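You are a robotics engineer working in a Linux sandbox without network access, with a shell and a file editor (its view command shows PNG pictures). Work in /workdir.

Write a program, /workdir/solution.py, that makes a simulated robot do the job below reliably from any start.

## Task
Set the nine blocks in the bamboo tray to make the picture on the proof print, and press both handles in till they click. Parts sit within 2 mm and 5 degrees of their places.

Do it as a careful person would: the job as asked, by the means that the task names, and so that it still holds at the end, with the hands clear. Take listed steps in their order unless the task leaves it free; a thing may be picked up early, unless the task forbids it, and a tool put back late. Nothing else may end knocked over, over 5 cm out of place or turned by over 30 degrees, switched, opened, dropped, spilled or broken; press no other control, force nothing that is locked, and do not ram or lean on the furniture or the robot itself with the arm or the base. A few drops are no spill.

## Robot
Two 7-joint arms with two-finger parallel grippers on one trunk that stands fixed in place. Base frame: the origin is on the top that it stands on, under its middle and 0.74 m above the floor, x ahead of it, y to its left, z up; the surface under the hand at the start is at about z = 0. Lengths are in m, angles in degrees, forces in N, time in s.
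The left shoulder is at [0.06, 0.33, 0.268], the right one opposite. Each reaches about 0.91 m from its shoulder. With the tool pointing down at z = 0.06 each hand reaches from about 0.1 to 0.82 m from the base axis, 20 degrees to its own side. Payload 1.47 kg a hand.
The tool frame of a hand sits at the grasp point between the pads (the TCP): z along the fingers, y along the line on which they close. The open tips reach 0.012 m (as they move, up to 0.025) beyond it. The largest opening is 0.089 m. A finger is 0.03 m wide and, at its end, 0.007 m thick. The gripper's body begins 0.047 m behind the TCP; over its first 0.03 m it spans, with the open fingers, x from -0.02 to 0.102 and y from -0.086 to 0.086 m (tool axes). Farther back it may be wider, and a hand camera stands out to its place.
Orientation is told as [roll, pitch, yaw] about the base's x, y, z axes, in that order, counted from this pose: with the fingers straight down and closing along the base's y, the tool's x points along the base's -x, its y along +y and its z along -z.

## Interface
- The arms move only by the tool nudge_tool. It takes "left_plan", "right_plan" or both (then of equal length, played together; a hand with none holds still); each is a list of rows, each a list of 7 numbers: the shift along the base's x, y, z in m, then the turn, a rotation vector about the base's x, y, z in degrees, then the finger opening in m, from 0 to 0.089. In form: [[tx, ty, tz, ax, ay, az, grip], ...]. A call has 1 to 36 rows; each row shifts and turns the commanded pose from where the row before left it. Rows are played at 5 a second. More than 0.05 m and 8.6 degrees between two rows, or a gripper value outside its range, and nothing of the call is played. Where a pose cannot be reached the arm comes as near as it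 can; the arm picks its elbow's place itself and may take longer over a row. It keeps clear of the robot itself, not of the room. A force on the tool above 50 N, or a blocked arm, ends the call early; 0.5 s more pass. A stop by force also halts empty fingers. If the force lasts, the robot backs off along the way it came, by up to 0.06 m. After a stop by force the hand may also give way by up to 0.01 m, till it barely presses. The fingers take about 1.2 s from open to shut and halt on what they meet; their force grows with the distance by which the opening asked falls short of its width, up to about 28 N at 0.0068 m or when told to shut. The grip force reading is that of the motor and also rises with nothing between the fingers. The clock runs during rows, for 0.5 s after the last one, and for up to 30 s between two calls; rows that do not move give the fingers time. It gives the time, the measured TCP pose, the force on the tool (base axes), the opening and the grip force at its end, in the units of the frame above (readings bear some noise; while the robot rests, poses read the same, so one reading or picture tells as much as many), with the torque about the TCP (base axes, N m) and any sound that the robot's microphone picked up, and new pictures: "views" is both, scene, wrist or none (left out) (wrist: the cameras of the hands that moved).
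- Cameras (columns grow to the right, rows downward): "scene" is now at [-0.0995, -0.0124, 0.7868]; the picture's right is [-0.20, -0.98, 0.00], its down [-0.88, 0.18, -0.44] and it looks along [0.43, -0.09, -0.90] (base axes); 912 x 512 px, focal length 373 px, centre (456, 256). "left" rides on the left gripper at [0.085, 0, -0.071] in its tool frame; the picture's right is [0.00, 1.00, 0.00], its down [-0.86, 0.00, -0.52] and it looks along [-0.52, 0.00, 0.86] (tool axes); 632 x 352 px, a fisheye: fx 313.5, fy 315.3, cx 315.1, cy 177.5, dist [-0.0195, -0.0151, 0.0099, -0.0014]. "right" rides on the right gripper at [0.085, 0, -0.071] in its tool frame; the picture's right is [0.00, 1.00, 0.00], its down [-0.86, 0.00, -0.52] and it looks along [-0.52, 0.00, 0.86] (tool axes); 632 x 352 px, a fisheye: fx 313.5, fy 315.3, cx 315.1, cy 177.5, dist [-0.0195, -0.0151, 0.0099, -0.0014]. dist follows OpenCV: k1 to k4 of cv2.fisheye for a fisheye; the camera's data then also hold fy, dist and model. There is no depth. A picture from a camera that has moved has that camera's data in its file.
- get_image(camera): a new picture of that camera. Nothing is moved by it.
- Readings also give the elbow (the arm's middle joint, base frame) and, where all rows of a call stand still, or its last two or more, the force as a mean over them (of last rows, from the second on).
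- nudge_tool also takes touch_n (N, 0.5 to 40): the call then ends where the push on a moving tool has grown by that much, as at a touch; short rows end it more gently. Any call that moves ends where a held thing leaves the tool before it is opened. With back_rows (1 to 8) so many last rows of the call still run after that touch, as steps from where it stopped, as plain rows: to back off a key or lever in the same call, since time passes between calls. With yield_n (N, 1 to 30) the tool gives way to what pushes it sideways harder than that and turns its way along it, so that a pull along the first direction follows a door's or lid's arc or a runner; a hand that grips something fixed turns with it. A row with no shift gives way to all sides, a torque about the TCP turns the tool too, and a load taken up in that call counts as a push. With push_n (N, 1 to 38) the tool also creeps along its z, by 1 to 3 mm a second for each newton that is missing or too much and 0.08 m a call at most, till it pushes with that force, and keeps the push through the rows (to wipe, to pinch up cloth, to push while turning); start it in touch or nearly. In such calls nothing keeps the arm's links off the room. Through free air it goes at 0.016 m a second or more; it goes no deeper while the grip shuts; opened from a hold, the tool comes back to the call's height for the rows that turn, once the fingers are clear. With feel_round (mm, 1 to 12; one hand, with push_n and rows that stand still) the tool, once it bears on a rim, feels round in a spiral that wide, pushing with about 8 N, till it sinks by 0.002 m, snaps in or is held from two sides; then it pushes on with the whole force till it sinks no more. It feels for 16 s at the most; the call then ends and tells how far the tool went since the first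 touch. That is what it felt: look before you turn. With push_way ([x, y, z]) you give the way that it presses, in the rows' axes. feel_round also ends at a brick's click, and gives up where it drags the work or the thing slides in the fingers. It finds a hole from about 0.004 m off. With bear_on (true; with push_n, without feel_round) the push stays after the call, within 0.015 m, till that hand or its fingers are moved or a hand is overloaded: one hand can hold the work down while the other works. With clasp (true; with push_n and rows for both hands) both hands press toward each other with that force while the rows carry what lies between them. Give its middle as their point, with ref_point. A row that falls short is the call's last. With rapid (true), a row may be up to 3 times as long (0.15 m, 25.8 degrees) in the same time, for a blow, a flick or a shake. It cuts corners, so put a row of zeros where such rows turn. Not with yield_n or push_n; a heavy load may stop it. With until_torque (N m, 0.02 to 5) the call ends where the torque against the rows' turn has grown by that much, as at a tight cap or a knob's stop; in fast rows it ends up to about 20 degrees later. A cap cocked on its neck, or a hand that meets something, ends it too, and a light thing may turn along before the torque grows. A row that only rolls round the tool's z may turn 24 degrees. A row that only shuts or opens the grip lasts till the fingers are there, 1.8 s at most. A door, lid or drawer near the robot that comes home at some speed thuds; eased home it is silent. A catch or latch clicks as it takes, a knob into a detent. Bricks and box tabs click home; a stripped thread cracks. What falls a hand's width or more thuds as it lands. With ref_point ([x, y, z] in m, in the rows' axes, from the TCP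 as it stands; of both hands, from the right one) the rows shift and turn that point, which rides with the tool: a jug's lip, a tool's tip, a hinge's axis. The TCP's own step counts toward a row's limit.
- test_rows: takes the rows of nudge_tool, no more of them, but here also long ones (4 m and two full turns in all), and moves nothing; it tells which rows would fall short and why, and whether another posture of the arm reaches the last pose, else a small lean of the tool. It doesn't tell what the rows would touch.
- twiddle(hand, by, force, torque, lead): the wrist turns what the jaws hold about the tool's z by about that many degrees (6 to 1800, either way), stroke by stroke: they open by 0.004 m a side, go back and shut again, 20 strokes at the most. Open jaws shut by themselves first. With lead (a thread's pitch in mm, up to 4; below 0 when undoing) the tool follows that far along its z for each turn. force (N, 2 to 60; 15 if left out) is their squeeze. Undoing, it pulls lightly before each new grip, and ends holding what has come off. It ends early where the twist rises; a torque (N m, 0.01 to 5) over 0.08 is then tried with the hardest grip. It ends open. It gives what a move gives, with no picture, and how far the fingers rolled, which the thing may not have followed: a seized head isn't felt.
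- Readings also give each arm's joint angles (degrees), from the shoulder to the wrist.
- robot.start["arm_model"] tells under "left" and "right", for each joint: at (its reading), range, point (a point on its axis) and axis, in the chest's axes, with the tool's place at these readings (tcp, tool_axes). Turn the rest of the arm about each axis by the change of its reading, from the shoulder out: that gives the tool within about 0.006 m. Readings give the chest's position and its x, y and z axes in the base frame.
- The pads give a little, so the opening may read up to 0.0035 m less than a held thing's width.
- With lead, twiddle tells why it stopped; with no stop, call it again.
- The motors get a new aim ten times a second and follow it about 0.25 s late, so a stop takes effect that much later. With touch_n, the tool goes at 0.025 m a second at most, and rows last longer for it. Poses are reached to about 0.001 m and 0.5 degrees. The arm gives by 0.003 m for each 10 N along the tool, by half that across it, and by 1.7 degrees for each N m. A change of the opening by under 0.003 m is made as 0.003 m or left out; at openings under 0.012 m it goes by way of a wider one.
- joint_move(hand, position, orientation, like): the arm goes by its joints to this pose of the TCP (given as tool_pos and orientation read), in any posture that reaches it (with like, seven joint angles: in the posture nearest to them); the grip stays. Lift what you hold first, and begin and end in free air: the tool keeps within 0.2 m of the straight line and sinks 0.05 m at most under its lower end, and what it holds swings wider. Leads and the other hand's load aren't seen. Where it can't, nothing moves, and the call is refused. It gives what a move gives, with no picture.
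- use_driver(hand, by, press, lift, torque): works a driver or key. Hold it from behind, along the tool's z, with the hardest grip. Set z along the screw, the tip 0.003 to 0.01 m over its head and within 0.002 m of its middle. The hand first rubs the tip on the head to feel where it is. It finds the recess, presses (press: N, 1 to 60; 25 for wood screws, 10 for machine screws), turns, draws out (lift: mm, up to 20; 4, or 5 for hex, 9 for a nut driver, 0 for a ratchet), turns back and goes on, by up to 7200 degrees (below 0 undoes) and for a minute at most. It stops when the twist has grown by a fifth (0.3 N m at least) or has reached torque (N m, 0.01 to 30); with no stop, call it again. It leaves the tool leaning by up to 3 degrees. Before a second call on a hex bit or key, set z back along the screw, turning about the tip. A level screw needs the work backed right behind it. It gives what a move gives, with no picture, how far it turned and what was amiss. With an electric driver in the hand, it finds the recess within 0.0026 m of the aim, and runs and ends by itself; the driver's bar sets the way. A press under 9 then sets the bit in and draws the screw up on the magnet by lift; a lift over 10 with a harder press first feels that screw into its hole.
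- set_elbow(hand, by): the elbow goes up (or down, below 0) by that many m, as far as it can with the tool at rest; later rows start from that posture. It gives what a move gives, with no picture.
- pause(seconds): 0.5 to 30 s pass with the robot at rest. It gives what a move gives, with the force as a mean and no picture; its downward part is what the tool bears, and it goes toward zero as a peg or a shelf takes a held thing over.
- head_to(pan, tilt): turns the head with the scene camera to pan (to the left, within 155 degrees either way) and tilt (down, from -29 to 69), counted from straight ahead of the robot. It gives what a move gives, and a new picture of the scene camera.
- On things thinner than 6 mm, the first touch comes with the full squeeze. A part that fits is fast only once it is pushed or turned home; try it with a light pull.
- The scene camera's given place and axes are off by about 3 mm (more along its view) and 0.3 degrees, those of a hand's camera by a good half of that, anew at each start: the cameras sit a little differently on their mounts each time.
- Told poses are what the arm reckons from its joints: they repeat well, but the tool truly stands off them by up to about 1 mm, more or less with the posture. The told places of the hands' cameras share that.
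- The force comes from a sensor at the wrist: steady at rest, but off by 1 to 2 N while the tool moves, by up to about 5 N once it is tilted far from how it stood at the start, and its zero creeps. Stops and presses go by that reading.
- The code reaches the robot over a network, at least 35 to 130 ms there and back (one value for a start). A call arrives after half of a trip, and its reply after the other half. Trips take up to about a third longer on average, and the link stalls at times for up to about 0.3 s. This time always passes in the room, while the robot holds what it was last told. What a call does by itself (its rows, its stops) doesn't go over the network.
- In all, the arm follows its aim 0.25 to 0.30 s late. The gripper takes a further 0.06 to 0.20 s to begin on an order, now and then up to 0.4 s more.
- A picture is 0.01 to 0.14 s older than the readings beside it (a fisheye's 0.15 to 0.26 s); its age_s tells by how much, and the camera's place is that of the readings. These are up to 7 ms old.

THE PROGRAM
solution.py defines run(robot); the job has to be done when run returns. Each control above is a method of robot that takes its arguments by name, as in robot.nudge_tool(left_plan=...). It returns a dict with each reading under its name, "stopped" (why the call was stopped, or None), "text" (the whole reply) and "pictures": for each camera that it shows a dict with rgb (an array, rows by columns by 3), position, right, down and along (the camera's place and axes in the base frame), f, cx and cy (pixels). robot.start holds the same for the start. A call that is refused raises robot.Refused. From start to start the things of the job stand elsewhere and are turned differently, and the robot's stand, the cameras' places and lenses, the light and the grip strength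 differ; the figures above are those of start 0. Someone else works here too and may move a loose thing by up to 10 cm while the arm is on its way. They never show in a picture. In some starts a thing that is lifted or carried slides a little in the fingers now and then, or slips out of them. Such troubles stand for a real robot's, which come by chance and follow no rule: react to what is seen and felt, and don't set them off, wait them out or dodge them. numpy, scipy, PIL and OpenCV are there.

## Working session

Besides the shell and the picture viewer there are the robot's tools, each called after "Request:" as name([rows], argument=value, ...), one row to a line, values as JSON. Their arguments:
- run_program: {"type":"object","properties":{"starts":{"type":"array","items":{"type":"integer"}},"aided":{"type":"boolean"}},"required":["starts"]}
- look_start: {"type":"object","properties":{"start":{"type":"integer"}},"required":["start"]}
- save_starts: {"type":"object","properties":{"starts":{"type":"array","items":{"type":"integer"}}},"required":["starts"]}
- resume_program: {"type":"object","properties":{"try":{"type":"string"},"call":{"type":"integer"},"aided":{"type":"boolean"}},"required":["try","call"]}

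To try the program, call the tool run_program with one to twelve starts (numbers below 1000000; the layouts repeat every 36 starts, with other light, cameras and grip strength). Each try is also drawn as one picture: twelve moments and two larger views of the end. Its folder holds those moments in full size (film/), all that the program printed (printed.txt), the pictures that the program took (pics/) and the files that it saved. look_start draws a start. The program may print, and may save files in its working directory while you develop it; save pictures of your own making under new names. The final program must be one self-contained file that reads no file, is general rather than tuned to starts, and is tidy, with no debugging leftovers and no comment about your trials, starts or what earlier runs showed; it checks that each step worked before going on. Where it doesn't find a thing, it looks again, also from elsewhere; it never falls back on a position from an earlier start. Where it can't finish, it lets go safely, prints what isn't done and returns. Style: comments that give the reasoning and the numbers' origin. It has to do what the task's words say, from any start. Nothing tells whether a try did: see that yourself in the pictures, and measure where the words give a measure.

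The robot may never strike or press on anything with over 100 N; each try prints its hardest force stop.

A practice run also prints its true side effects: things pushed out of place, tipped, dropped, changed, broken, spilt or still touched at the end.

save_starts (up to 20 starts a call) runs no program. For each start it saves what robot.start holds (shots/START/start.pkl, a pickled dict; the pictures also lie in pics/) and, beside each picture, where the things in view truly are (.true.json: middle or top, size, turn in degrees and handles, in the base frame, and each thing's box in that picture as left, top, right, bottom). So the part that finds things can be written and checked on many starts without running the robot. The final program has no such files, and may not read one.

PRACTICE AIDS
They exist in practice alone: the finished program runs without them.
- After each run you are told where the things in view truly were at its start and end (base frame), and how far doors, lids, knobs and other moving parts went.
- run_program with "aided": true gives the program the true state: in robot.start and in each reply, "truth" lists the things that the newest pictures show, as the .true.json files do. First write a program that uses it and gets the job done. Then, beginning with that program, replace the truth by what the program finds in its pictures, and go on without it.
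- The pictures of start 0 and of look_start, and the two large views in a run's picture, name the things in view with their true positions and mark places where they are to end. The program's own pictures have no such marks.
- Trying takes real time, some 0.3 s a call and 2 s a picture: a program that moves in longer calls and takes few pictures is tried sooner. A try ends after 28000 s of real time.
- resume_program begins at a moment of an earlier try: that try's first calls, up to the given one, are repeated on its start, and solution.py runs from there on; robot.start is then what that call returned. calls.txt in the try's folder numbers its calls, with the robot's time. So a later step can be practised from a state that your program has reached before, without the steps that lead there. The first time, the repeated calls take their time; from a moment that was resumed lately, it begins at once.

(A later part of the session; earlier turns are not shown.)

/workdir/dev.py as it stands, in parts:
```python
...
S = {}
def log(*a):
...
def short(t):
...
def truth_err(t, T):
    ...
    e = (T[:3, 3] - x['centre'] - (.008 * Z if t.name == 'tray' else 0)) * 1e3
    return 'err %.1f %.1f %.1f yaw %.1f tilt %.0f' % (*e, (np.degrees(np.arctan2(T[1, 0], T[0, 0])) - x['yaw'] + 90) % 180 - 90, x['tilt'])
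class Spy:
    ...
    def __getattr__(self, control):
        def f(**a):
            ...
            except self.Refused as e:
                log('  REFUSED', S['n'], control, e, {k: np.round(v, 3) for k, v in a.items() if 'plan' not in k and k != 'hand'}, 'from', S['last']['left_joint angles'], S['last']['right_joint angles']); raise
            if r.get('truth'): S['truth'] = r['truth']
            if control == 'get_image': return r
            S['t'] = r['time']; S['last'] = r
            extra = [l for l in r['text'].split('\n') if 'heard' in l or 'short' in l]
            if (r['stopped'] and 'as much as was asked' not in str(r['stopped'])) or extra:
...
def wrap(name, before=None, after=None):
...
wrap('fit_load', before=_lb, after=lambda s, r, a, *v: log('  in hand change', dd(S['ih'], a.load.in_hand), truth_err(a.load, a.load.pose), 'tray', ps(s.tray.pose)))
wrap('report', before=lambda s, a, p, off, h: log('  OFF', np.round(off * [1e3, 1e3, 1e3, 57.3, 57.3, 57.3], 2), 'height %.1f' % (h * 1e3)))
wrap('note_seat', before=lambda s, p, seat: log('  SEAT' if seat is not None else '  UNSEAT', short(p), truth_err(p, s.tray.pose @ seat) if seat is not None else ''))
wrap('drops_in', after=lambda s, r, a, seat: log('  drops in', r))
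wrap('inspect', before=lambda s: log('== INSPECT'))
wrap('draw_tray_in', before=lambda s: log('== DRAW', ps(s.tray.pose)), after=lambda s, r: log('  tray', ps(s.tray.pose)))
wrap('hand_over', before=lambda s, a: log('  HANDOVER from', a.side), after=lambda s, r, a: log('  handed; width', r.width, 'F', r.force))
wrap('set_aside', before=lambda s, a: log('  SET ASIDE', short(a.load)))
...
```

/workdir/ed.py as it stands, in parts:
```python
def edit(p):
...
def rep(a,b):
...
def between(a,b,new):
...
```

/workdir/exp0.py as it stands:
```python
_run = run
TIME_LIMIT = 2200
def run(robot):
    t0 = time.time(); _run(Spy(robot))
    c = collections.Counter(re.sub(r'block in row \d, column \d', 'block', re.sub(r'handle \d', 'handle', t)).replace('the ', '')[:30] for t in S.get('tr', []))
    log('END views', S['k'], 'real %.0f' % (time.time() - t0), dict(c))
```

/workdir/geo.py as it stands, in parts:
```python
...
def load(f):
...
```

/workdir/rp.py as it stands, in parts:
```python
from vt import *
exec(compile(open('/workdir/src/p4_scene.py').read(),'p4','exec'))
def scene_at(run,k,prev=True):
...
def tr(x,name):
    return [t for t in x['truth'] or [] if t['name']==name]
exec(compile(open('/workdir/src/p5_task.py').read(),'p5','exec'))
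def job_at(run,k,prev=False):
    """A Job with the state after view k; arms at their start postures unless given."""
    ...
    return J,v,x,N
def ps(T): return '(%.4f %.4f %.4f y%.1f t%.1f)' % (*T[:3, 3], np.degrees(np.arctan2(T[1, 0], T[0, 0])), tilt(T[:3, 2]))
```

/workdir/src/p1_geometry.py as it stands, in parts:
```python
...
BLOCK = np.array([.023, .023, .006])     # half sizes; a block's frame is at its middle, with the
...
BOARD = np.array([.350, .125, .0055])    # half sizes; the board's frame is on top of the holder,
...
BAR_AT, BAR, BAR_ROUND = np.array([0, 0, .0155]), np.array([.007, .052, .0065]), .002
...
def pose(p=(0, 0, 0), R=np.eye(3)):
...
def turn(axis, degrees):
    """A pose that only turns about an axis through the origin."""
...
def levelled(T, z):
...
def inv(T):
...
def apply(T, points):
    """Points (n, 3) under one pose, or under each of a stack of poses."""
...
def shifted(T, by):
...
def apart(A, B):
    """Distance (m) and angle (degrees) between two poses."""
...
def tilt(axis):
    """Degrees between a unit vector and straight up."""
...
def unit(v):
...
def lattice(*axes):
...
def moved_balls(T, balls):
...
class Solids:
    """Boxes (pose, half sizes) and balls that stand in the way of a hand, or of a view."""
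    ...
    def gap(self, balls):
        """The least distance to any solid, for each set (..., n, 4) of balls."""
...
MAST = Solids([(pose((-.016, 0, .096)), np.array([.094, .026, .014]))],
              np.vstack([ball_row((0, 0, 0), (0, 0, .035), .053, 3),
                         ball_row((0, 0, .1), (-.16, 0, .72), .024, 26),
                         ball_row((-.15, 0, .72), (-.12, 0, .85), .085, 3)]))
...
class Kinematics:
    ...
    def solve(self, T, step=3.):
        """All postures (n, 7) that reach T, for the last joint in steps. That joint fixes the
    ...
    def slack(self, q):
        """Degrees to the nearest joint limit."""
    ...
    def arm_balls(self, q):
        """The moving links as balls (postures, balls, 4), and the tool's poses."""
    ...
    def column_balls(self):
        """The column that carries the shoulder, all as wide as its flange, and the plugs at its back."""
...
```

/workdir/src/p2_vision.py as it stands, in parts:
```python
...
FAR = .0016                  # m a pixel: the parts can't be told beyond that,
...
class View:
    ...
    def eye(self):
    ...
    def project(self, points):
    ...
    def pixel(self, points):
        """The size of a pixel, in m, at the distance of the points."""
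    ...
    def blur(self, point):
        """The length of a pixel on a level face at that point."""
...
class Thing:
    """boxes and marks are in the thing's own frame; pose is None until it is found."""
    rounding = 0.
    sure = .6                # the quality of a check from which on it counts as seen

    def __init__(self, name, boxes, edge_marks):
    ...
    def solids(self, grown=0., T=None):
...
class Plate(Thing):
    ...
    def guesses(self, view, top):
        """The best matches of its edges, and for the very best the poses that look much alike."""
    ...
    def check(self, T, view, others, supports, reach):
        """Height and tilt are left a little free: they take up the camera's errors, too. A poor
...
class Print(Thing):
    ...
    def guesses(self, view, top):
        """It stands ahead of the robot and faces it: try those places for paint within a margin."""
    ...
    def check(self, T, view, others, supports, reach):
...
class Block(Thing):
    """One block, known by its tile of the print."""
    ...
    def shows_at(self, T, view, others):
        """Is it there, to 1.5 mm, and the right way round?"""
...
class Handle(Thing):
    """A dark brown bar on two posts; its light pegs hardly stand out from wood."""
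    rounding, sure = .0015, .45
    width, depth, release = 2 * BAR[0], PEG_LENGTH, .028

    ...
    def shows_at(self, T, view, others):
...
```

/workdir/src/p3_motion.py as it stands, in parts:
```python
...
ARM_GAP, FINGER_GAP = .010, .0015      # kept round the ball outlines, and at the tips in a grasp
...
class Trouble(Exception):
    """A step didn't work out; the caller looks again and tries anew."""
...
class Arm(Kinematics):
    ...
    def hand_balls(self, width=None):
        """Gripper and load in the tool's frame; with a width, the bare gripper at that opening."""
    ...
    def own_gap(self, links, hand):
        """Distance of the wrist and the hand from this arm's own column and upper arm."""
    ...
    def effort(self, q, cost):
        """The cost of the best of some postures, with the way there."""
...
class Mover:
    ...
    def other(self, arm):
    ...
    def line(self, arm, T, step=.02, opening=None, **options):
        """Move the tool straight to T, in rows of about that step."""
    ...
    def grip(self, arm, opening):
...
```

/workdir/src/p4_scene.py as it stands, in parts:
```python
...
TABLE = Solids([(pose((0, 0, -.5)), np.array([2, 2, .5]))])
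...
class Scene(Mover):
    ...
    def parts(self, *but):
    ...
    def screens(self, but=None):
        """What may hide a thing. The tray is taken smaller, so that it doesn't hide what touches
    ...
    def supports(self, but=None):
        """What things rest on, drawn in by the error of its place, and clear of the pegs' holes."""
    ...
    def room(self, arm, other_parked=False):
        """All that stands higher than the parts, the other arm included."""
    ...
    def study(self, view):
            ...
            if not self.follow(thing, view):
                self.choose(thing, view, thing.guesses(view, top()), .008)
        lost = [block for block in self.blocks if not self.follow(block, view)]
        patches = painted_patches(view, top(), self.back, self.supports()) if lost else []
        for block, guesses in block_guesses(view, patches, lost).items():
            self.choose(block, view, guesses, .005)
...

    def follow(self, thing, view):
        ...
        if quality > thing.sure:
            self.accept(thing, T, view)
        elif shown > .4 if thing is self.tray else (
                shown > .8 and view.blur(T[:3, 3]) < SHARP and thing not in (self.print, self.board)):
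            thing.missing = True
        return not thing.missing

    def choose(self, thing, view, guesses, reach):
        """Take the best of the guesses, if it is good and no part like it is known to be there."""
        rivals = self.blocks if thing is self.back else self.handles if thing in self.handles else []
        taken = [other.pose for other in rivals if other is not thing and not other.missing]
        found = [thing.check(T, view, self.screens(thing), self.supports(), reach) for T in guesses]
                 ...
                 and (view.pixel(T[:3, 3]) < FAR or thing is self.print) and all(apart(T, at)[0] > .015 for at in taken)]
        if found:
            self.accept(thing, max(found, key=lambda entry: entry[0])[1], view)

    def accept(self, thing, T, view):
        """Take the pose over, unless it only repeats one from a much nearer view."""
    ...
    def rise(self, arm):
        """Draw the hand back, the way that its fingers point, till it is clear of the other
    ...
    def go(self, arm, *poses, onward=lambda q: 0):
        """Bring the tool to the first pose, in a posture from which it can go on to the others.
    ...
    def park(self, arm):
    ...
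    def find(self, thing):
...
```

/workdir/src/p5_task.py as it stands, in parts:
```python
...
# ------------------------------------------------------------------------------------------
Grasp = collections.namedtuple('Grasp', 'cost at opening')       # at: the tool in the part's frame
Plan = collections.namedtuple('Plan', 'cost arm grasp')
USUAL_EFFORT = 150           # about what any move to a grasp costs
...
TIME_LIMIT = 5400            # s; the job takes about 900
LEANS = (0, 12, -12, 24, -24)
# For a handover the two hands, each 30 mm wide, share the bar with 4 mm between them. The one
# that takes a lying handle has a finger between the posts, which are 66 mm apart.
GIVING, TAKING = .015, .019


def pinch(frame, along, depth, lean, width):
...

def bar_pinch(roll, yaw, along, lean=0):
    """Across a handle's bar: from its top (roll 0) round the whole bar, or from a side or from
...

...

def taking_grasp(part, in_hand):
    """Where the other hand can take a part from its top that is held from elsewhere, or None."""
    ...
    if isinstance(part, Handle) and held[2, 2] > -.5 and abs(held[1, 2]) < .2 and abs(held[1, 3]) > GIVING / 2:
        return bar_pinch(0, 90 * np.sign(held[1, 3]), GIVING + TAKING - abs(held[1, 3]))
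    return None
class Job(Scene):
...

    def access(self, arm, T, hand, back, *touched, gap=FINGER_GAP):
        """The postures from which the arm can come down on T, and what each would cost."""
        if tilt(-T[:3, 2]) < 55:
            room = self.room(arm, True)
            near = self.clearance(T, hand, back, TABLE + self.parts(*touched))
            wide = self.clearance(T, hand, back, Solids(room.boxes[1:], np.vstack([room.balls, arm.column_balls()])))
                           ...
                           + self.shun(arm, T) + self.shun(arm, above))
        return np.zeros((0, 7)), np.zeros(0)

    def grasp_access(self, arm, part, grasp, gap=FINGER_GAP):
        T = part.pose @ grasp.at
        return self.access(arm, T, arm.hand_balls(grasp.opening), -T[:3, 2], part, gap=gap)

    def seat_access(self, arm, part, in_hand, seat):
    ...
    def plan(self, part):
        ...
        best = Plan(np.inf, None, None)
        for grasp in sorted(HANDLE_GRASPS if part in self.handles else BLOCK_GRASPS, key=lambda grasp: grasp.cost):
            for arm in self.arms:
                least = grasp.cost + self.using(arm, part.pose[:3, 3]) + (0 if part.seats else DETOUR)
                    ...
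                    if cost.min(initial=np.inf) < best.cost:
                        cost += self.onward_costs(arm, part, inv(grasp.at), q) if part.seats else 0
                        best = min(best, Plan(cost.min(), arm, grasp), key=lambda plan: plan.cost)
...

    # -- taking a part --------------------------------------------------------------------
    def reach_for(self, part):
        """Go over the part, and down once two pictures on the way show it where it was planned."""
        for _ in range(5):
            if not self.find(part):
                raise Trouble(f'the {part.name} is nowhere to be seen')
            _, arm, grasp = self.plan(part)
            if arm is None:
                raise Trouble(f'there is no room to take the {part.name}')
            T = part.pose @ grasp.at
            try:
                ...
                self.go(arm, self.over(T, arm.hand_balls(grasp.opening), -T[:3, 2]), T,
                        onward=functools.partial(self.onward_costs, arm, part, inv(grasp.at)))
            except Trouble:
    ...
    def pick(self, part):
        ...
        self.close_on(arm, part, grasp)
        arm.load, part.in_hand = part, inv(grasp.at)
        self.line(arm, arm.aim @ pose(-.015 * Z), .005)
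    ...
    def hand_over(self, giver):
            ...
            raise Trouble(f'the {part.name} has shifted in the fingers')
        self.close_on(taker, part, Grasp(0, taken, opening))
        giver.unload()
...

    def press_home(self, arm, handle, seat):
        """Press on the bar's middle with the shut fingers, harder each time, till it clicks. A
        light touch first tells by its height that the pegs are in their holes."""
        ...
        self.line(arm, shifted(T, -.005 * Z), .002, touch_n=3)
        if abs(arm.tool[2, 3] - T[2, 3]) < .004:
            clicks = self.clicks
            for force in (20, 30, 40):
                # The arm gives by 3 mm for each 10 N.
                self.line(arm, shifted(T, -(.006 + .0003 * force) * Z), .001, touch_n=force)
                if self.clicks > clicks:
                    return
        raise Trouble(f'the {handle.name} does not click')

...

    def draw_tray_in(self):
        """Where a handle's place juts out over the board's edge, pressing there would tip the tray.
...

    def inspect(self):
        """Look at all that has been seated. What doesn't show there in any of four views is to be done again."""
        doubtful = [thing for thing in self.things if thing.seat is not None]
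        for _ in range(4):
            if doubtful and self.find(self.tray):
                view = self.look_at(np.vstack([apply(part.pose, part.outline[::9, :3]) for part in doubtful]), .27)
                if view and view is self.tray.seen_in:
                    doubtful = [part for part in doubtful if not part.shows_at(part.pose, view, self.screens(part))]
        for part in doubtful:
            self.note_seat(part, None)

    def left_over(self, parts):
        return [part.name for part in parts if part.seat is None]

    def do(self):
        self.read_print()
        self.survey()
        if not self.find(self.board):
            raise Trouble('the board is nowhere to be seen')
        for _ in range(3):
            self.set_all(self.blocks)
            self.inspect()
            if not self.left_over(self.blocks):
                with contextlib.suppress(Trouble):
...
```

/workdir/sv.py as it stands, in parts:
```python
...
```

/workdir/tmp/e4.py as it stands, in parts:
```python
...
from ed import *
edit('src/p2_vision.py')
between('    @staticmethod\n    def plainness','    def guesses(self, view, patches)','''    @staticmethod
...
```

```bash
cd /workdir && export OMP_NUM_THREADS=1 && cat > tmp/t18.py <<'E'
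import sys; sys.path.insert(0,'/workdir')
from rp import *
for k in (63,64,65):
    J,v,x,N=job_at('019_start34',k); 
    v2,x2=lv('019_start34',k+1)
    r=N['red']; r.pose=x2['things']['red'][0] if k<65 else r.pose; w=N['white']; J.tray.pose=x2['things']['tray'][0]
    if k==63: r.pose=x['things']['red'][0]
    w.pose=J.tray.pose@w.seat
    print(k,'red in tray',dd(r.seats[0],inv(J.tray.pose)@r.pose))
    for g in BLOCK_GRASPS:
        if g.cost<50:
            T=r.pose@g.at; h=J.right.hand_balls(g.opening)
            print('  yaw %.0f open %.3f along %.3f'%(np.degrees(np.arctan2(g.at[1,1],g.at[0,1])),g.opening,np.hypot(*g.at[:2,3])),'near %.4f'%J.clearance(T,h,-T[:3,2],TABLE+J.parts(r)),'white %.4f'%w.solids().gap(moved_balls(T,h)))
    print([ (t['centre'],t['yaw'],t['tilt']) for t in tr(x,'red picture block')+tr(x,'white picture block')+tr(x,'bamboo tray')])
E
python3 tmp/t18.py | grep -v "along 0.008"; awk '$1>596 && $1<621' runs/019_start34/log.txt | cut -c1-200; python3 sv.py 019_start34 2 1.2 65 66
```

```text
63 red in tray [ 5.3  2.9  6.4  5.8  0.9 -1.3]
  yaw 90 open 0.060 along 0.000 near 0.0070 white 0.0055
  yaw 90 open 0.053 along 0.000 near 0.0054 white 0.0040
  yaw 180 open 0.060 along 0.000 near -0.0021 white 0.0198
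  yaw 180 open 0.053 along 0.000 near -0.0033 white 0.0193
  yaw -90 open 0.060 along 0.000 near 0.0070 white 0.0055
  yaw -90 open 0.053 along 0.000 near 0.0054 white 0.0040
  yaw -0 open 0.060 along 0.000 near -0.0021 white 0.0198
  yaw -0 open 0.053 along 0.000 near -0.0033 white 0.0193
[([0.271, -0.13, 0.03], -10.0, 6), ([0.28, -0.074, 0.028], -8.0, 1), ([0.271, -0.134, 0.018], -9.0, 1)]
64 red in tray [ 0.1  3.1  2.3  5.9 -0.1 -1.4]
  yaw 90 open 0.060 along 0.000 near 0.0030 white 0.0015
  yaw 90 open 0.053 along 0.000 near 0.0014 white 0.0003
  yaw 180 open 0.060 along 0.000 near -0.0008 white 0.0198
  yaw 180 open 0.053 along 0.000 near 0.0024 white 0.0188
  yaw -90 open 0.060 along 0.000 near 0.0030 white 0.0015
  yaw -90 open 0.053 along 0.000 near 0.0014 white 0.0003
  yaw -0 open 0.060 along 0.000 near -0.0008 white 0.0198
  yaw -0 open 0.053 along 0.000 near 0.0024 white 0.0188
[([0.271, -0.13, 0.03], -10.0, 6), ([0.28, -0.074, 0.028], -8.0, 1), ([0.271, -0.134, 0.018], -9.0, 1)]
65 red in tray [ 0.3  3.4  2.3  6.  -0.1 -1.3]
  yaw 90 open 0.060 along 0.000 near 0.0031 white 0.0016
  yaw 90 open 0.053 along 0.000 near 0.0015 white 0.0001
  yaw 180 open 0.060 along 0.000 near -0.0010 white 0.0195
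  yaw 180 open 0.053 along 0.000 near 0.0021 white 0.0186
  yaw -90 open 0.060 along 0.000 near 0.0031 white 0.0016
  yaw -90 open 0.053 along 0.000 near 0.0015 white 0.0001
  yaw -0 open 0.060 along 0.000 near -0.0010 white 0.0195
  yaw -0 open 0.053 along 0.000 near 0.0021 white 0.0186
[([0.271, -0.13, 0.03], -10.0, 6), ([0.28, -0.074, 0.028], -8.0, 1), ([0.271, -0.134, 0.018], -9.0, 1)]
 596.7 view 64 call 409 right eye [ 0.19 -0.13  0.18] 0.3s MOVED 7 red(0.2723 -0.1305 0.0297 y-10.1 t4.9)err 1.3 -0.5 -0.3 yaw -0.1 tilt 6
 599.6 view 65 call 412 right eye [ 0.185 -0.125  0.153] 0.3s
 599.6   close_on right red (0.2719 -0.1305 0.0297 y-10.1 t5.8) err 0.9 -0.5 -0.3 yaw -0.1 tilt 6 cost 0 yaw 90 lean 0 at [0.    0.    0.022] open 0.060
 611.2 view 66 call 420 right eye [ 0.184 -0.12   0.184] 0.4s
 611.2   in hand change [ 3.3  0.7 -2.2  0.1  3.8 -0.2] err -2.1 1.3 2.8 yaw 0.4 tilt 1 tray (0.2711 -0.1338 0.0254 y-8.8 t0.8)
 618.5   touch z 0.0568 off [ 0.   0.   4.9  0.1  0.1 -0. ] F [-0.6 -0.5  0.4] True
 619.6 view 67 call 427 right eye [ 0.182 -0.117  0.12 ] 0.3s
 619.6   in hand change [-2.5 -0.9  2.9  0.  -4.8 -0. ] err 0.1 -0.3 -0.4 yaw 0.2 tilt 4 tray (0.2710 -0.1340 0.0254 y-8.8 t0.8)
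 619.6   OFF [-3.39 -1.58 -1.95  0.78  4.69  0.02] height 0.0
```

View /workdir/tmp/a.jpg

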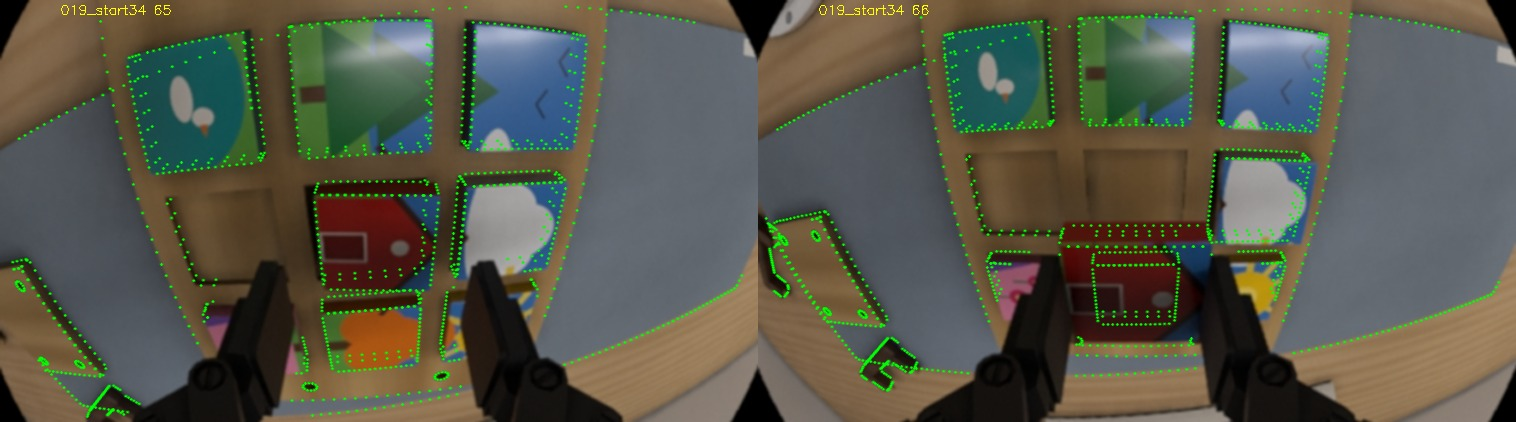

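```bash
cd /workdir && cp -r src src_ctx5 && python3 - <<'E'
from ed import *
edit('src/p2_vision.py')
rep("""    rounding = 0.
    sure = .6 ""","""    rounding = 0.
    heart = np.zeros(3)      # the middle of its bulk
    sure = .6 """)
rep("""    rounding, sure = .0015, .45
""","""    rounding, heart, sure = .0015, BAR_AT, .45
""")
edit('src/p4_scene.py')
rep("""                self.choose(thing, view, thing.guesses(view, top()), .008)
        lost =""","""                self.choose(thing, view, thing.guesses(view, top()), .008)
        if self.board.missing:       # the parts' distance is told by what they lie on
            return
        lost =""")
between("""        taken = [other.pose for other in rivals""","""        if found:
            self.accept""","""        taken = view.project(np.reshape([apply(other.pose, other.heart) for other in rivals
                                         if other is not thing and not other.missing], (-1, 3)))

        def free(point):
            return (np.linalg.norm(taken - view.project(point), axis=1) * view.pixel(point) > .01).all()

        found = [thing.check(T, view, self.screens(thing), self.supports(), reach) for T in guesses]
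        found = [(quality, T) for T, quality, shown in found if quality > thing.sure + .05 and shown > .25
                 and (view.pixel(T[:3, 3]) < FAR or thing is self.print) and free(apply(T, thing.heart))]
""")
edit('src/p5_task.py')
rep("""Grasp = collections.namedtuple('Grasp', 'cost at opening')       # at: the tool in the part's frame
""","""# at is the tool in the part's frame as the fingers close, held once the part has turned to fit them.
Grasp = collections.namedtuple('Grasp', 'cost at opening held')
""")
between("def bar_pinch(","def taking_grasp",'''def bar_pinch(roll, yaw, along, depth, lean=0):
    """Across a handle's bar: from its top (roll 0), from a side or from the pegs' end."""
    return pinch(pose(BAR_AT) @ turn(Y, roll) @ turn(Z, yaw), along, depth, lean, Handle.width)


def block_pinch(frame, along=0, lean=0):
    """The tips are 5 mm over its foot, so that they stay 1 mm over the tray when it is seated."""
    return pinch(frame, along, .001, lean, Block.width)


def block_grasps():
    """Upright, wide open and in the middle where there is room."""
    for yaw, lean, along, opening in itertools.product(range(0, 360, 90), LEANS, (0, .008, -.008), (.060, .053)):
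        at = block_pinch(turn(Z, yaw), along, lean)
        yield Grasp(8 * abs(lean) + 5000 * abs(along) + 40 * (opening < .058), at, opening, at)


def handle_grasps():
    """A standing handle is taken round its whole bar. At one that lies the tips stay some 2.5 mm
    over the ground, or higher where the hand has to come in rolled about the bar."""
    standing = [(0, along, lean, WHOLE_BAR, 0) for along in (TAKING, 0) for lean in LEANS]
    lying = [(roll, along, lean, depth, askew) for roll in (90, -90, 180)
             for along, lean in [(GIVING, 0), (-GIVING, 0)] + [(0, lean) for lean in LEANS]
             for depth, askew in [(.0043, 0), *itertools.product((.0043, .0015), (13, -13))]]
    for (roll, along, lean, depth, askew), yaw, opening in itertools.product(standing + lying, (90, -90), (.030, .021)):
        cost = 8 * (abs(lean) + abs(askew)) + 5000 * (TAKING - abs(along)) + 40 * (opening < .025) + 100 * (depth < .004)
        yield Grasp(cost, bar_pinch(roll + askew, yaw, along, depth, lean), opening, bar_pinch(roll, yaw, along, depth, lean))


BLOCK_GRASPS, HANDLE_GRASPS = (sorted(grasps, key=lambda grasp: grasp.cost) for grasps in (block_grasps(), handle_grasps()))


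''')
rep("""GIVING, TAKING = .015, .019
""","""GIVING, TAKING = .015, .019
WHOLE_BAR = .0075            # how far the tips go past the bar's middle in a grasp from its top
""")
rep("""GIVING + TAKING - abs(held[1, 3]))""","""GIVING + TAKING - abs(held[1, 3]), WHOLE_BAR)""")
rep("""        T = part.pose @ grasp.at
        return self.access(arm, T, arm.hand_balls(grasp.opening), -T[:3, 2], part, gap=gap)
""","""        T, hand = part.pose @ grasp.at, arm.hand_balls(grasp.opening)
        # The tips reach 2.5 mm farther as they close, and must not brush over another part then.
        if self.parts(part, self.tray, self.board).gap(moved_balls(T @ pose(.0025 * Z), hand[hand[:, 2] > hand[:, 2].max() - .003])) < gap:
            return NO_POSTURES
        return self.access(arm, T, hand, -T[:3, 2], part, gap=gap)
""")
rep("""        return np.zeros((0, 7)), np.zeros(0)
""","""        return NO_POSTURES
""")
rep("""LEANS = (0, 12""","""NO_POSTURES = np.zeros((0, 7)), np.zeros(0)
LEANS = (0, 12""")
rep("""        for grasp in sorted(HANDLE_GRASPS if part in self.handles else BLOCK_GRASPS, key=lambda grasp: grasp.cost):
""","""        for grasp in HANDLE_GRASPS if part in self.handles else BLOCK_GRASPS:
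""")
rep("cost += self.onward_costs(arm, part, inv(grasp.at), q)","cost += self.onward_costs(arm, part, inv(grasp.held), q)")
rep("onward=functools.partial(self.onward_costs, arm, part, inv(grasp.at)))","onward=functools.partial(self.onward_costs, arm, part, inv(grasp.held)))")
rep("arm.load, part.in_hand = part, inv(grasp.at)","arm.load, part.in_hand = part, inv(grasp.held)")
rep("Grasp(0, taken, opening)","Grasp(0, taken, opening, taken)")
rep("""        for _ in range(5):
            if not self.find(part):
                raise Trouble(f'the {part.name} is nowhere to be seen')
            _, arm, grasp = self.plan(part)
            if arm is None:
                raise Trouble(f'there is no room to take the {part.name}')
""","""        for tries in range(5):
            if not self.find(part):
                raise Trouble(f'the {part.name} is nowhere to be seen')
            _, arm, grasp = self.plan(part)
            if arm is None:
                if tries % 2:        # after a second look
                    self.drag_free(part)
                part.missing, part.blur = True, np.inf
                continue
""")
rep("""    # -- taking a part --------------------------------------------------------------------
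""",'''    # -- touching a part ------------------------------------------------------------------
    def finger_plan(self, part, arms):
        """The best way to set the shut fingers on the middle of its top: cost, arm and tool pose."""
        top = apply(part.pose, part.heart) + (BLOCK[2] if part not in self.handles else BAR[0]) * Z
        along = unit(part.pose[:3, 1] * (1, 1, 0))
        frame, options = pose(top, np.c_[np.cross(along, Z), along, Z]), []
        for arm, yaw, lean in itertools.product(arms, range(0, 360, 90), (0, 25, -25)):
            T = pinch(frame @ turn(Z, yaw), 0, 0, lean, 0)
            cost = arm.effort(*self.access(arm, T, arm.hand_balls(0), Z, part))
            options.append((cost + self.using(arm, top) + 20 * abs(lean), arm, T))
        return min(options, key=lambda option: option[0])

    def finger_on(self, part, arms):
        """Set the shut fingers on it, lightly. Returns the arm, and how much too early it touched."""
        cost, arm, T = self.finger_plan(part, arms)
        if cost == np.inf:
            raise Trouble(f'no finger can get at the {part.name}')
        self.park(self.other(arm))
        self.go(arm, self.over(T, arm.hand_balls(0), Z), T)
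        self.grip(arm, 0)
        self.line(arm, shifted(T, .009 * Z), .015)
        self.line(arm, shifted(T, -.006 * Z), .001, touch_n=3)
        return arm, arm.tool[2, 3] - T[2, 3]

    def drag_free(self, part):
        """Where no grasp fits, a finger tip draws the part to the nearest place where one does."""
        start, others, options = part.pose, self.parts(part) + MAST, []
        outline = moved_balls(start, part.outline) + (0, 0, .005, 0)     # it may scrape over low edges
        for far, angle in lattice((.003, .02, .045), range(0, 360, 45)):
            way = apply(turn(Z, angle), far * X)
            if min(others.gap(outline + np.r_[share * way, 0]) for share in (.5, 1)) > min(others.gap(outline), 0) - .001:
                part.pose = shifted(start, way)
                options.append((self.plan(part).cost + 2000 * far, way))
        part.pose = start
        cost, way = min(options, key=lambda option: option[0], default=(np.inf, None))
        if cost == np.inf:
            raise Trouble(f'there is no room to take the {part.name}')
        arm, _ = self.finger_on(part, self.arms)
        self.line(arm, shifted(arm.aim, way - .0005 * Z), .003, touch_n=12)
        part.pose = shifted(start, way)
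        self.rise(arm)

    # -- taking a part --------------------------------------------------------------------
''')
between("    def inspect(self):","    def left_over",'''    def inspect(self):
        """A block is to be done again if none of four views shows it in its pocket, or if it
        stands proud: on a rim its top is at least 2.5 mm higher, where the finger tips touch it."""
        doubtful = seated = [block for block in self.blocks if block.seat is not None]
        for _ in range(4):
            if doubtful and self.find(self.tray):
                view = self.look_at(np.vstack([apply(block.pose, block.outline[::9, :3]) for block in doubtful]), .27)
                if view and view is self.tray.seen_in:
                    doubtful = [block for block in doubtful if not block.shows_at(block.pose, view, self.screens(block))]
        if seated and not doubtful:
            # One hand feels them all, as the two arms' errors differ.
            arm = min(self.arms, key=lambda arm: sum(min(self.finger_plan(block, [arm])[0], DETOUR) for block in seated))
            proud = {}
            for block in seated:
                with contextlib.suppress(Trouble):
                    proud[block] = self.finger_on(block, [arm])[1]
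            self.rise(arm)
            self.report(None, None, None, proud)
            doubtful = [block for block in proud if proud[block] > np.median(list(proud.values())) + .0017]
        for block in doubtful:
            self.note_seat(block, None)

''')
edit('dev.py')
rep("""wrap('report', before=lambda s, a, p, off, h: log('  OFF', np.round(off * [1e3, 1e3, 1e3, 57.3, 57.3, 57.3], 2), 'height %.1f' % (h * 1e3)))
""","""wrap('report', before=lambda s, a, p, off, h: log('  OFF', np.round(off * [1e3, 1e3, 1e3, 57.3, 57.3, 57.3], 2)) if a else log('  PROUD', np.round(1e3 * np.array(list(h.values())), 1)))
wrap('drag_free', before=lambda s, p: log('  DRAG', short(p), ps(p.pose), truth_err(p, p.pose)), after=lambda s, r, p: log('  dragged to', ps(p.pose)))
""")
rep("""            S['t'] = r['time']; S['last'] = r
""","""            if control == 'joint_move':
                h = a['hand'] + '_joint angles'; dq = np.abs(np.subtract(r[h], a['like'])).max()
                S.setdefault('jm', []).append((a['hand'], S['last'][h] if 'last' in S else None, a['like'], r[h], r['stopped'], r['time'] - S.get('t', 0)))
                pickle.dump(S['jm'], open('jm.pkl', 'wb'))
                if dq > 20 and not r['stopped']: log('  POSTURE', S['n'], a['hand'], 'from', S['last'][h], 'like', np.round(a['like']), 'got', r[h], '%.1fs' % (r['time'] - S['t']))
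            S['t'] = r['time']; S['last'] = r
""")
rep("""                log('  REFUSED', S['n'], control, e, {k: np.round(v, 3) for k, v in a.items() if 'plan' not in k and k != 'hand'}, 'from', S['last']['left_joint angles'], S['last']['right_joint angles']); raise
""","""                if control == 'joint_move':
                    h = a['hand'] + '_joint angles'; S.setdefault('jm', []).append((a['hand'], S['last'][h], a['like'], None, str(e), 0))
                    log('  REFUSED', S['n'], a['hand'], str(e)[:22], 'from', S['last'][h], 'like', np.round(a['like']))
                else: log('  REFUSED', S['n'], control, e)
                raise
""")
rep("""def ps(T): return '(%.4f %.4f %.4f y%.1f t%.1f)' % (*T[:3, 3], np.degrees(np.arctan2(T[1, 0], T[0, 0])), tilt(T[:3, 2]))""",
"""def yw(T): return np.degrees(np.arctan2(-T[0, 1], T[1, 1]))
def ps(T): return '(%.4f %.4f %.4f y%.1f t%.1f)' % (*T[:3, 3], yw(T), tilt(T[:3, 2]))""")
rep("(np.degrees(np.arctan2(T[1, 0], T[0, 0])) - x['yaw'] + 90)","(yw(T) - x['yaw'] + 90)")
E
export OMP_NUM_THREADS=1; cat > tmp/t14.py <<'E'
import sys; sys.path.insert(0,'/workdir')
from rp import *
for run,k in (('019_start3',66),('019_start9',68),('019_start16',71)):
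    J,v,x,N=job_at(run,k)
    for h in J.handles:
        if h.seat is None and h.in_hand is None:
            t0=time.time(); p=J.plan(h); print(run,h.name,ps(h.pose),p.cost,p.arm and (p.arm.side,p.grasp.cost,apart(p.grasp.at,p.grasp.held)),time.time()-t0)
    t0=time.time(); print([ [round(min(9999,J.finger_plan(b,[a])[0])) for b in J.blocks] for a in J.arms],time.time()-t0)
J,v,x,N=job_at('019_start34',65); p=J.plan(N['red']); print(p)
E
python3 tmp/t14.py
```

```text
019_start3 handle 1 (0.2585 -0.2409 0.0328 y103.7 t0.0) 230.0 ('right', 0.0, (np.float64(0.0), np.float64(0.0))) 0.17413640022277832
019_start3 handle 2 (0.2599 -0.3744 0.0134 y-75.3 t108.0) 554.0 ('right', 124.0, (np.float64(0.004731894335498509), np.float64(13.000000000000018))) 2.0130558013916016
[[137, 134, 148, 130, 130, 134, 126, 132, 140], [132, 147, 152, 115, 142, 145, 140, 132, 141]] 2.744701385498047
019_start9 handle 2 (0.1615 -0.3601 0.0179 y21.9 t90.0) inf None 1.3809823989868164
[[153, 153, 149, 172, 173, 178, 223, 228, 234], [126, 119, 107, 134, 126, 129, 169, 139, 126]] 2.6196341514587402
019_start16 handle 2 (0.2311 -0.2723 0.0180 y4.1 t90.0) 496.3941422187824 ('right', 20.0, (np.float64(0.0), np.float64(0.0))) 0.6165151596069336
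[[139, 130, 139, 133, 135, 151, 160, 179, 201], [118, 114, 108, 142, 131, 122, 150, 149, 144]] 2.5695927143096924
Plan(cost=np.float64(523.6002450511273), arm=<vt.Arm object at 0x7fbb62c94490>, grasp=Grasp(cost=40, at=array([[ 0.   ,  1.   ,  0.   ,  0.   ],
       [ 1.   , -0.   ,  0.   ,  0.   ],
       [ 0.   ,  0.   , -1.   ,  0.022],
       [ 0.   ,  0.   ,  0.   ,  1.   ]]), opening=0.053, held=array([[ 0.   ,  1.   ,  0.   ,  0.   ],
       [ 1.   , -0.   ,  0.   ,  0.   ],
       [ 0.   ,  0.   , -1.   ,  0.022],
       [ 0.   ,  0.   ,  0.   ,  1.   ]])))
```

```bash
cd /workdir && export OMP_NUM_THREADS=1; cat > tmp/t14.py <<'E'
import sys; sys.path.insert(0,'/workdir')
from rp import *
J,v,x,N=job_at('019_start9',68); h=N['handle 2']; print(h.pose)
for arm in J.arms:
  room=J.room(arm,True)
  for g in HANDLE_GRASPS:
    T=h.pose@g.at; hand=arm.hand_balls(g.opening); back=-T[:3,2]
    if tilt(back)<55:
        near=J.clearance(T,hand,back,TABLE+J.parts(h)); wide=J.clearance(T,hand,back,Solids(room.boxes[1:], np.vstack([room.balls, arm.column_balls()])))
        if near>.0015 and g.opening<.025 and wide>0:
            q=arm.solve(T,4); q=q[arm.slack(q)>5]; L=arm.arm_balls(q)[0]; hb=np.broadcast_to(moved_balls(T,hand),(len(q),*hand.shape))
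            print(arm.side,g.cost,back,'near %.4f wide %.4f'%(near,wide),len(q),len(q) and ('%.3f %.3f'%(room.gap(L).max(),arm.own_gap(L,hb).max())))
class A(Exception): pass
J.finger_on=lambda p,a:(print(J.finger_plan(p,a)),(_ for _ in ()).throw(A()))
t0=time.time()
try: J.drag_free(h)
except A: print(time.time()-t0)
E
python3 tmp/t14.py | head -70; python3 sv.py 019_start9 1 1.5 63
```

```text
[[ 0.001 -0.292 -0.956  0.162]
 [ 0.    -0.956  0.292 -0.36 ]
 [-1.    -0.    -0.001  0.018]
 [ 0.     0.     0.     1.   ]]
(np.float64(916.6809075341966), <vt.Arm object at 0x7f580b69ce10>, array([[ 0.867, -0.292, -0.404,  0.157],
       [-0.265, -0.956,  0.123, -0.359],
       [-0.423,  0.   , -0.906,  0.052],
       [ 0.   ,  0.   ,  0.   ,  1.   ]]))
23.85143280029297
```

View /workdir/tmp/a.jpg

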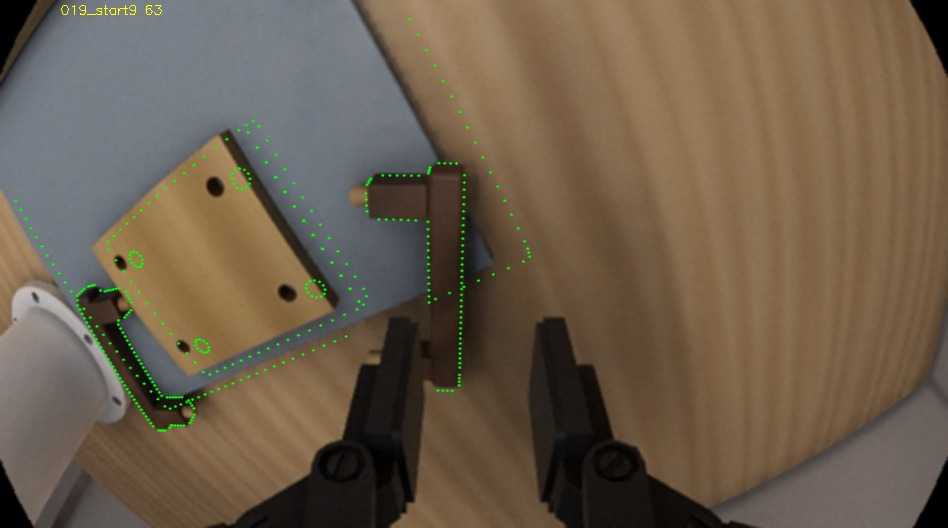

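```bash
cd /workdir && export OMP_NUM_THREADS=1; cat > tmp/t19.py <<'E'
import sys; sys.path.insert(0,'/workdir')
from rp import *
for run in sorted(glob.glob('runs/%s_*'%sys.argv[1])):
    run=run[5:]; last={}; out=[]; errs=[]
    for k in range(len(glob.glob(f'runs/{run}/v*.pkl'))):
        x=pickle.load(open(f'runs/{run}/v{k:03d}.pkl','rb'))
        for n in('picture work board','bamboo tray'):
            t=tr(x,n)
            if t:
                c=np.r_[t[0]['centre'][:2],t[0]['yaw']]
                if n not in last or np.abs(c-last[n])[:2].max()>.0025: out.append('%d %s %s'%(k,n[-5:],c)); last[n]=c
                B=x['things']['board'][0]
                if 'board' in n and B is not None: errs.append(np.linalg.norm(apply(B,[-.29,0,0])[:2]-c[:2]))
    print(run,*out,'board err',(np.percentile(errs,[50,90,100])*1e3).round(1),sep=' | ')
E
python3 tmp/t19.py 019; grep -A6 "== DRAW" runs/019_start9/log.txt | head -8 | cut -c1-200
```

```text
019_start1 | 2 board [  0.31  -0.1  -90.  ] | 2  tray [  0.353  -0.112 178.   ] | 67 board [  0.299  -0.099 -91.   ] | 67  tray [  0.33   -0.111 179.   ] | board err | [2.3 3.9 3.9]
019_start13 | 2 board [  0.31   0.1  -90.  ] | 2  tray [  0.315   0.1   -90.   ] | board err | [2.  4.  5.7]
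019_start15 | 2 board [  0.281  -0.042 -95.   ] | 2  tray [ 0.277 -0.026 -1.   ] | board err | [2.  4.6 5.9]
019_start16 | 2 board [  0.31  -0.05 -90.  ] | 2  tray [  0.34   -0.042 -17.   ] | 66  tray [  0.332  -0.043 -18.   ] | board err | [ 2.6  4.3 14.1]
019_start24 | 2 board [  0.31   0.   -90.  ] | 2  tray [  0.343  -0.001 167.   ] | 70  tray [  0.33   0.   167.  ] | board err | [2.  4.7 6.2]
019_start3 | 2 board [  0.31   0.   -90.  ] | 2  tray [ 0.276  0.011 19.   ] | 74  tray [ 0.285  0.011 21.   ] | board err | [4. 4. 4.]
019_start34 | 2 board [  0.313  -0.115 -92.   ] | 2  tray [ 0.267 -0.133 -9.   ] | 36  tray [ 0.271 -0.134 -9.   ] | 82 board [  0.331  -0.117 -92.   ] | 82  tray [ 0.291 -0.135 -9.   ] | board err | [ 3.6 19.2 19.5]
019_start9 | 2 board [  0.26   -0.048 -90.   ] | 2  tray [ 0.309 -0.076 -2.   ] | 63 board [  0.25   -0.046 -90.   ] | 63  tray [ 0.282 -0.075 -2.   ] | board err | [ 3.4 13.4 13.4]
 535.5 == DRAW (0.3090 -0.0758 0.0252 y-1.6 t0.8)
 542.3 view 61 call 389 left eye [ 0.226 -0.071  0.18 ] 0.4s
 545.0 view 62 call 392 left eye [ 0.221 -0.072  0.152] 0.5s
 545.0   close_on left red (0.3074 -0.0760 0.0285 y-2.2 t1.1) err -1.6 -1.0 0.5 yaw -0.2 tilt 1 cost 40 yaw 90 lean 0 at [0.    0.    0.022] open 0.053
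 553.9   SEAT red err -0.3 -1.9 -0.5 yaw 0.4 tilt 1
 555.5   tray (0.2807 -0.0759 0.0255 y-1.6 t0.7)
 555.5 == PICK handle 1
--
```

```bash
cd /workdir && export OMP_NUM_THREADS=1; cat > tmp/t20.py <<'E'
import sys; sys.path.insert(0,'/workdir')
from rp import *
import multiprocessing as mp
def one(run):
    out=[]
    for k in range(5,len(glob.glob(f'runs/{run}/v*.pkl'))):
        J,v,x,N=job_at(run,k,True); t=tr(x,'picture work board')
        if not t or J.board.pose is None: continue
        T,q,sh=J.board.check(J.board.pose,v,J.screens(J.board),None,.004)
        c=np.array(t[0]['centre']); e=lambda T:1e3*np.linalg.norm(apply(T,[-.29,0,0])[:2]-c[:2])
        out.append((run,k,q,sh,e(J.board.pose),e(levelled(T,0)),v.pixel(T[:3,3]),v.eye[2],T[2,3]))
    return out
with mp.Pool(2) as p: R=sum(p.map(one,['019_start16','019_start13','019_start15','019_start34']),[])
A=np.array([r[2:] for r in R])
for a,b in ((0,.1),(.1,.2),(.2,.3),(.3,.5),(.5,1.1)):
    m=(A[:,1]>=a)&(A[:,1]<b); ok=m&(A[:,0]>.6)
    print(a,b,m.sum(),'pass',ok.sum(),'q',m.any() and np.percentile(A[m,0],[10,50]),'err',ok.any() and np.percentile(A[ok,3],[50,90,100]))
for r in R:
    if r[2]>.6 and r[5]>6: print(r[:2],np.array(r[2:]))
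E
python3 tmp/t20.py
```

```text
0 0.1 36 pass 0 q [0. 0.] err False
0.1 0.2 116 pass 112 q [0.761 0.922] err [ 2.604  5.02  14.093]
0.2 0.3 40 pass 39 q [0.759 0.915] err [2.316 4.442 6.033]
0.3 0.5 78 pass 69 q [0.527 0.845] err [1.62  3.738 6.517]
0.5 1.1 46 pass 43 q [0.75  0.814] err [1.824 2.527 3.986]
('019_start16', 50) [ 0.851  0.127  4.964 14.093  0.001  0.125  0.021]
('019_start15', 33) [0.779 0.334 2.403 6.517 0.002 0.178 0.02 ]
('019_start15', 40) [0.752 0.108 5.894 8.454 0.001 0.185 0.021]
('019_start34', 31) [0.839 0.226 3.64  6.033 0.001 0.175 0.021]
('019_start34', 39) [0.978 0.106 3.21  6.923 0.001 0.185 0.019]
('019_start34', 45) [0.742 0.12  6.953 7.533 0.002 0.174 0.021]
('019_start34', 52) [0.977 0.12  6.953 7.637 0.001 0.183 0.021]
('019_start34', 54) [0.958 0.106 6.953 7.413 0.001 0.173 0.021]
```

```bash
cd /workdir && python3 - <<'E'
from ed import *
edit('src/p4_scene.py')
rep("""            self.accept(thing, T, view)
        elif shown > .4 if thing is self.tray else (
                shown > .8 and view.blur(T[:3, 3]) < SHARP and thing not in (self.print, self.board)):
            thing.missing = True
""","""            self.accept(thing, T, view)
        elif thing in (self.print, self.board):      # they are kept clear of till they show elsewhere
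            return shown < .4
        elif shown > .4 if thing is self.tray else shown > .8 and view.blur(T[:3, 3]) < SHARP:
            thing.missing = True
""")
edit('src/p5_task.py')
between("    def draw_tray_in(self):","    def inspect","")
rep("""                with contextlib.suppress(Trouble):
                    self.draw_tray_in()
""","")
rep("""    def access(self, arm, T, hand, back, *touched, gap=FINGER_GAP):
        \"\"\"The postures from which the arm can come down on T, and what each would cost.\"\"\"
        if tilt(-T[:3, 2]) < 55:
            room = self.room(arm, True)
""","""    def access(self, arm, T, hand, back, *touched, gap=FINGER_GAP, alone=True):
        \"\"\"The postures from which the arm can come down on T, and what each would cost. If it
        works alone, the other arm will be parked by then.\"\"\"
        if tilt(-T[:3, 2]) < 55:
            room = self.room(arm, alone)
""")
rep("def finger_plan(self, part, arms):","def finger_plan(self, part, arms, alone=True):")
rep("arm.hand_balls(0), Z, part))","arm.hand_balls(0), Z, part, alone=alone))")
rep("def finger_on(self, part, arms):","def finger_on(self, part, arms, alone=True):")
rep("""        cost, arm, T = self.finger_plan(part, arms)
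""","""        cost, arm, T = self.finger_plan(part, arms, alone)
""")
rep("""        self.park(self.other(arm))
        self.go(arm, self.over(T, arm.hand_balls(0), Z), T)
""","""        if alone:
            self.park(self.other(arm))
        self.go(arm, self.over(T, arm.hand_balls(0), Z), T)
""")
rep("""    def press_home(self, arm, handle, seat):
""",'''    def hold_tray(self, arm, seat):
        """Where a handle juts out over the board's edge, pressing it would tip the tray. A finger
        that just touches a block at the far end prevents that."""
        if abs((inv(self.board.pose) @ self.tray.pose @ seat)[1, 3]) > BOARD[1]:
            far = [self.tiles[row, 0 if seat[0, 3] > 0 else 2] for row in range(3)]
            with contextlib.suppress(Trouble):
                self.finger_on(min(far, key=lambda block: self.finger_plan(block, [arm], False)[0]), [arm], False)

    def press_home(self, arm, handle, seat):
''')
rep("""        if abs(arm.tool[2, 3] - T[2, 3]) < .004:
            clicks = self.clicks
""","""        if abs(arm.tool[2, 3] - T[2, 3]) < .004:
            self.hold_tray(self.other(arm), seat)
            clicks = self.clicks
""")
rep("""                if self.clicks > clicks:
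                    return
""","""                if self.clicks > clicks:
                    return self.line(arm, shifted(T, .005 * Z), .002)
""")
edit('dev.py')
between("wrap('draw_tray_in'","wrap('hand_over'","""wrap('hold_tray', after=lambda s, r, a, seat: log('  HOLD jut %.0f' % (1e3 * (abs((inv(s.board.pose) @ s.tray.pose @ seat)[1, 3]) - BOARD[1])), a.side, ps(a.tool), a.force))
""")
E
grep -n "def follow" -A22 src/p4_scene.py; sh mk.sh exp0.py; cat > st.py <<'E'
import sys,glob,re
for f in sorted(glob.glob('/workdir/runs/%s_*/log.txt'%sys.argv[1]),key=lambda f:int(f.split('start')[1].split('/')[0])):
    print('---',f.split('/')[-2])
    for l in open(f):
        if re.search(sys.argv[2] if len(sys.argv)>2 else 'END|POSTURE|PROUD|HOLD|DRAG|UNSEAT|limit|blocked|Traceback',l): print(l.strip()[:int(sys.argv[3]) if len(sys.argv)>3 else 260])
E
```

```text
111:    def follow(self, thing, view):
112-        """Fit a thing anew where it was; False if it has to be searched for."""
113-        if thing.seat is not None:
114-            thing.pose = self.tray.pose @ thing.seat
115-        if thing.seat is not None or thing.in_hand is not None:
116-            return True
117-        if thing.pose is None:
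118-            return False
119-        if view.pixel(thing.pose[:3, 3]) > FAR or not view.frames(apply(thing.pose, thing.outline[:, :3])).any():
120-            return not thing.missing
121-        T, quality, shown = thing.check(thing.pose, view, self.screens(thing), self.supports(), .004)
122-        if quality > thing.sure:
123-            self.accept(thing, T, view)
124-        elif thing in (self.print, self.board):      # they are kept clear of till they show elsewhere
125-            return shown < .4
126-        elif shown > .4 if thing is self.tray else shown > .8 and view.blur(T[:3, 3]) < SHARP:
127-            thing.missing = True
128-        return not thing.missing
129-
130-    def choose(self, thing, view, guesses, reach):
131-        """Take the best of the guesses, if it is good and no part like it is known to be there."""
132-        rivals = self.blocks if thing is self.back else self.handles if thing in self.handles else []
133-        taken = view.project(np.reshape([apply(other.pose, other.heart) for other in rivals
```

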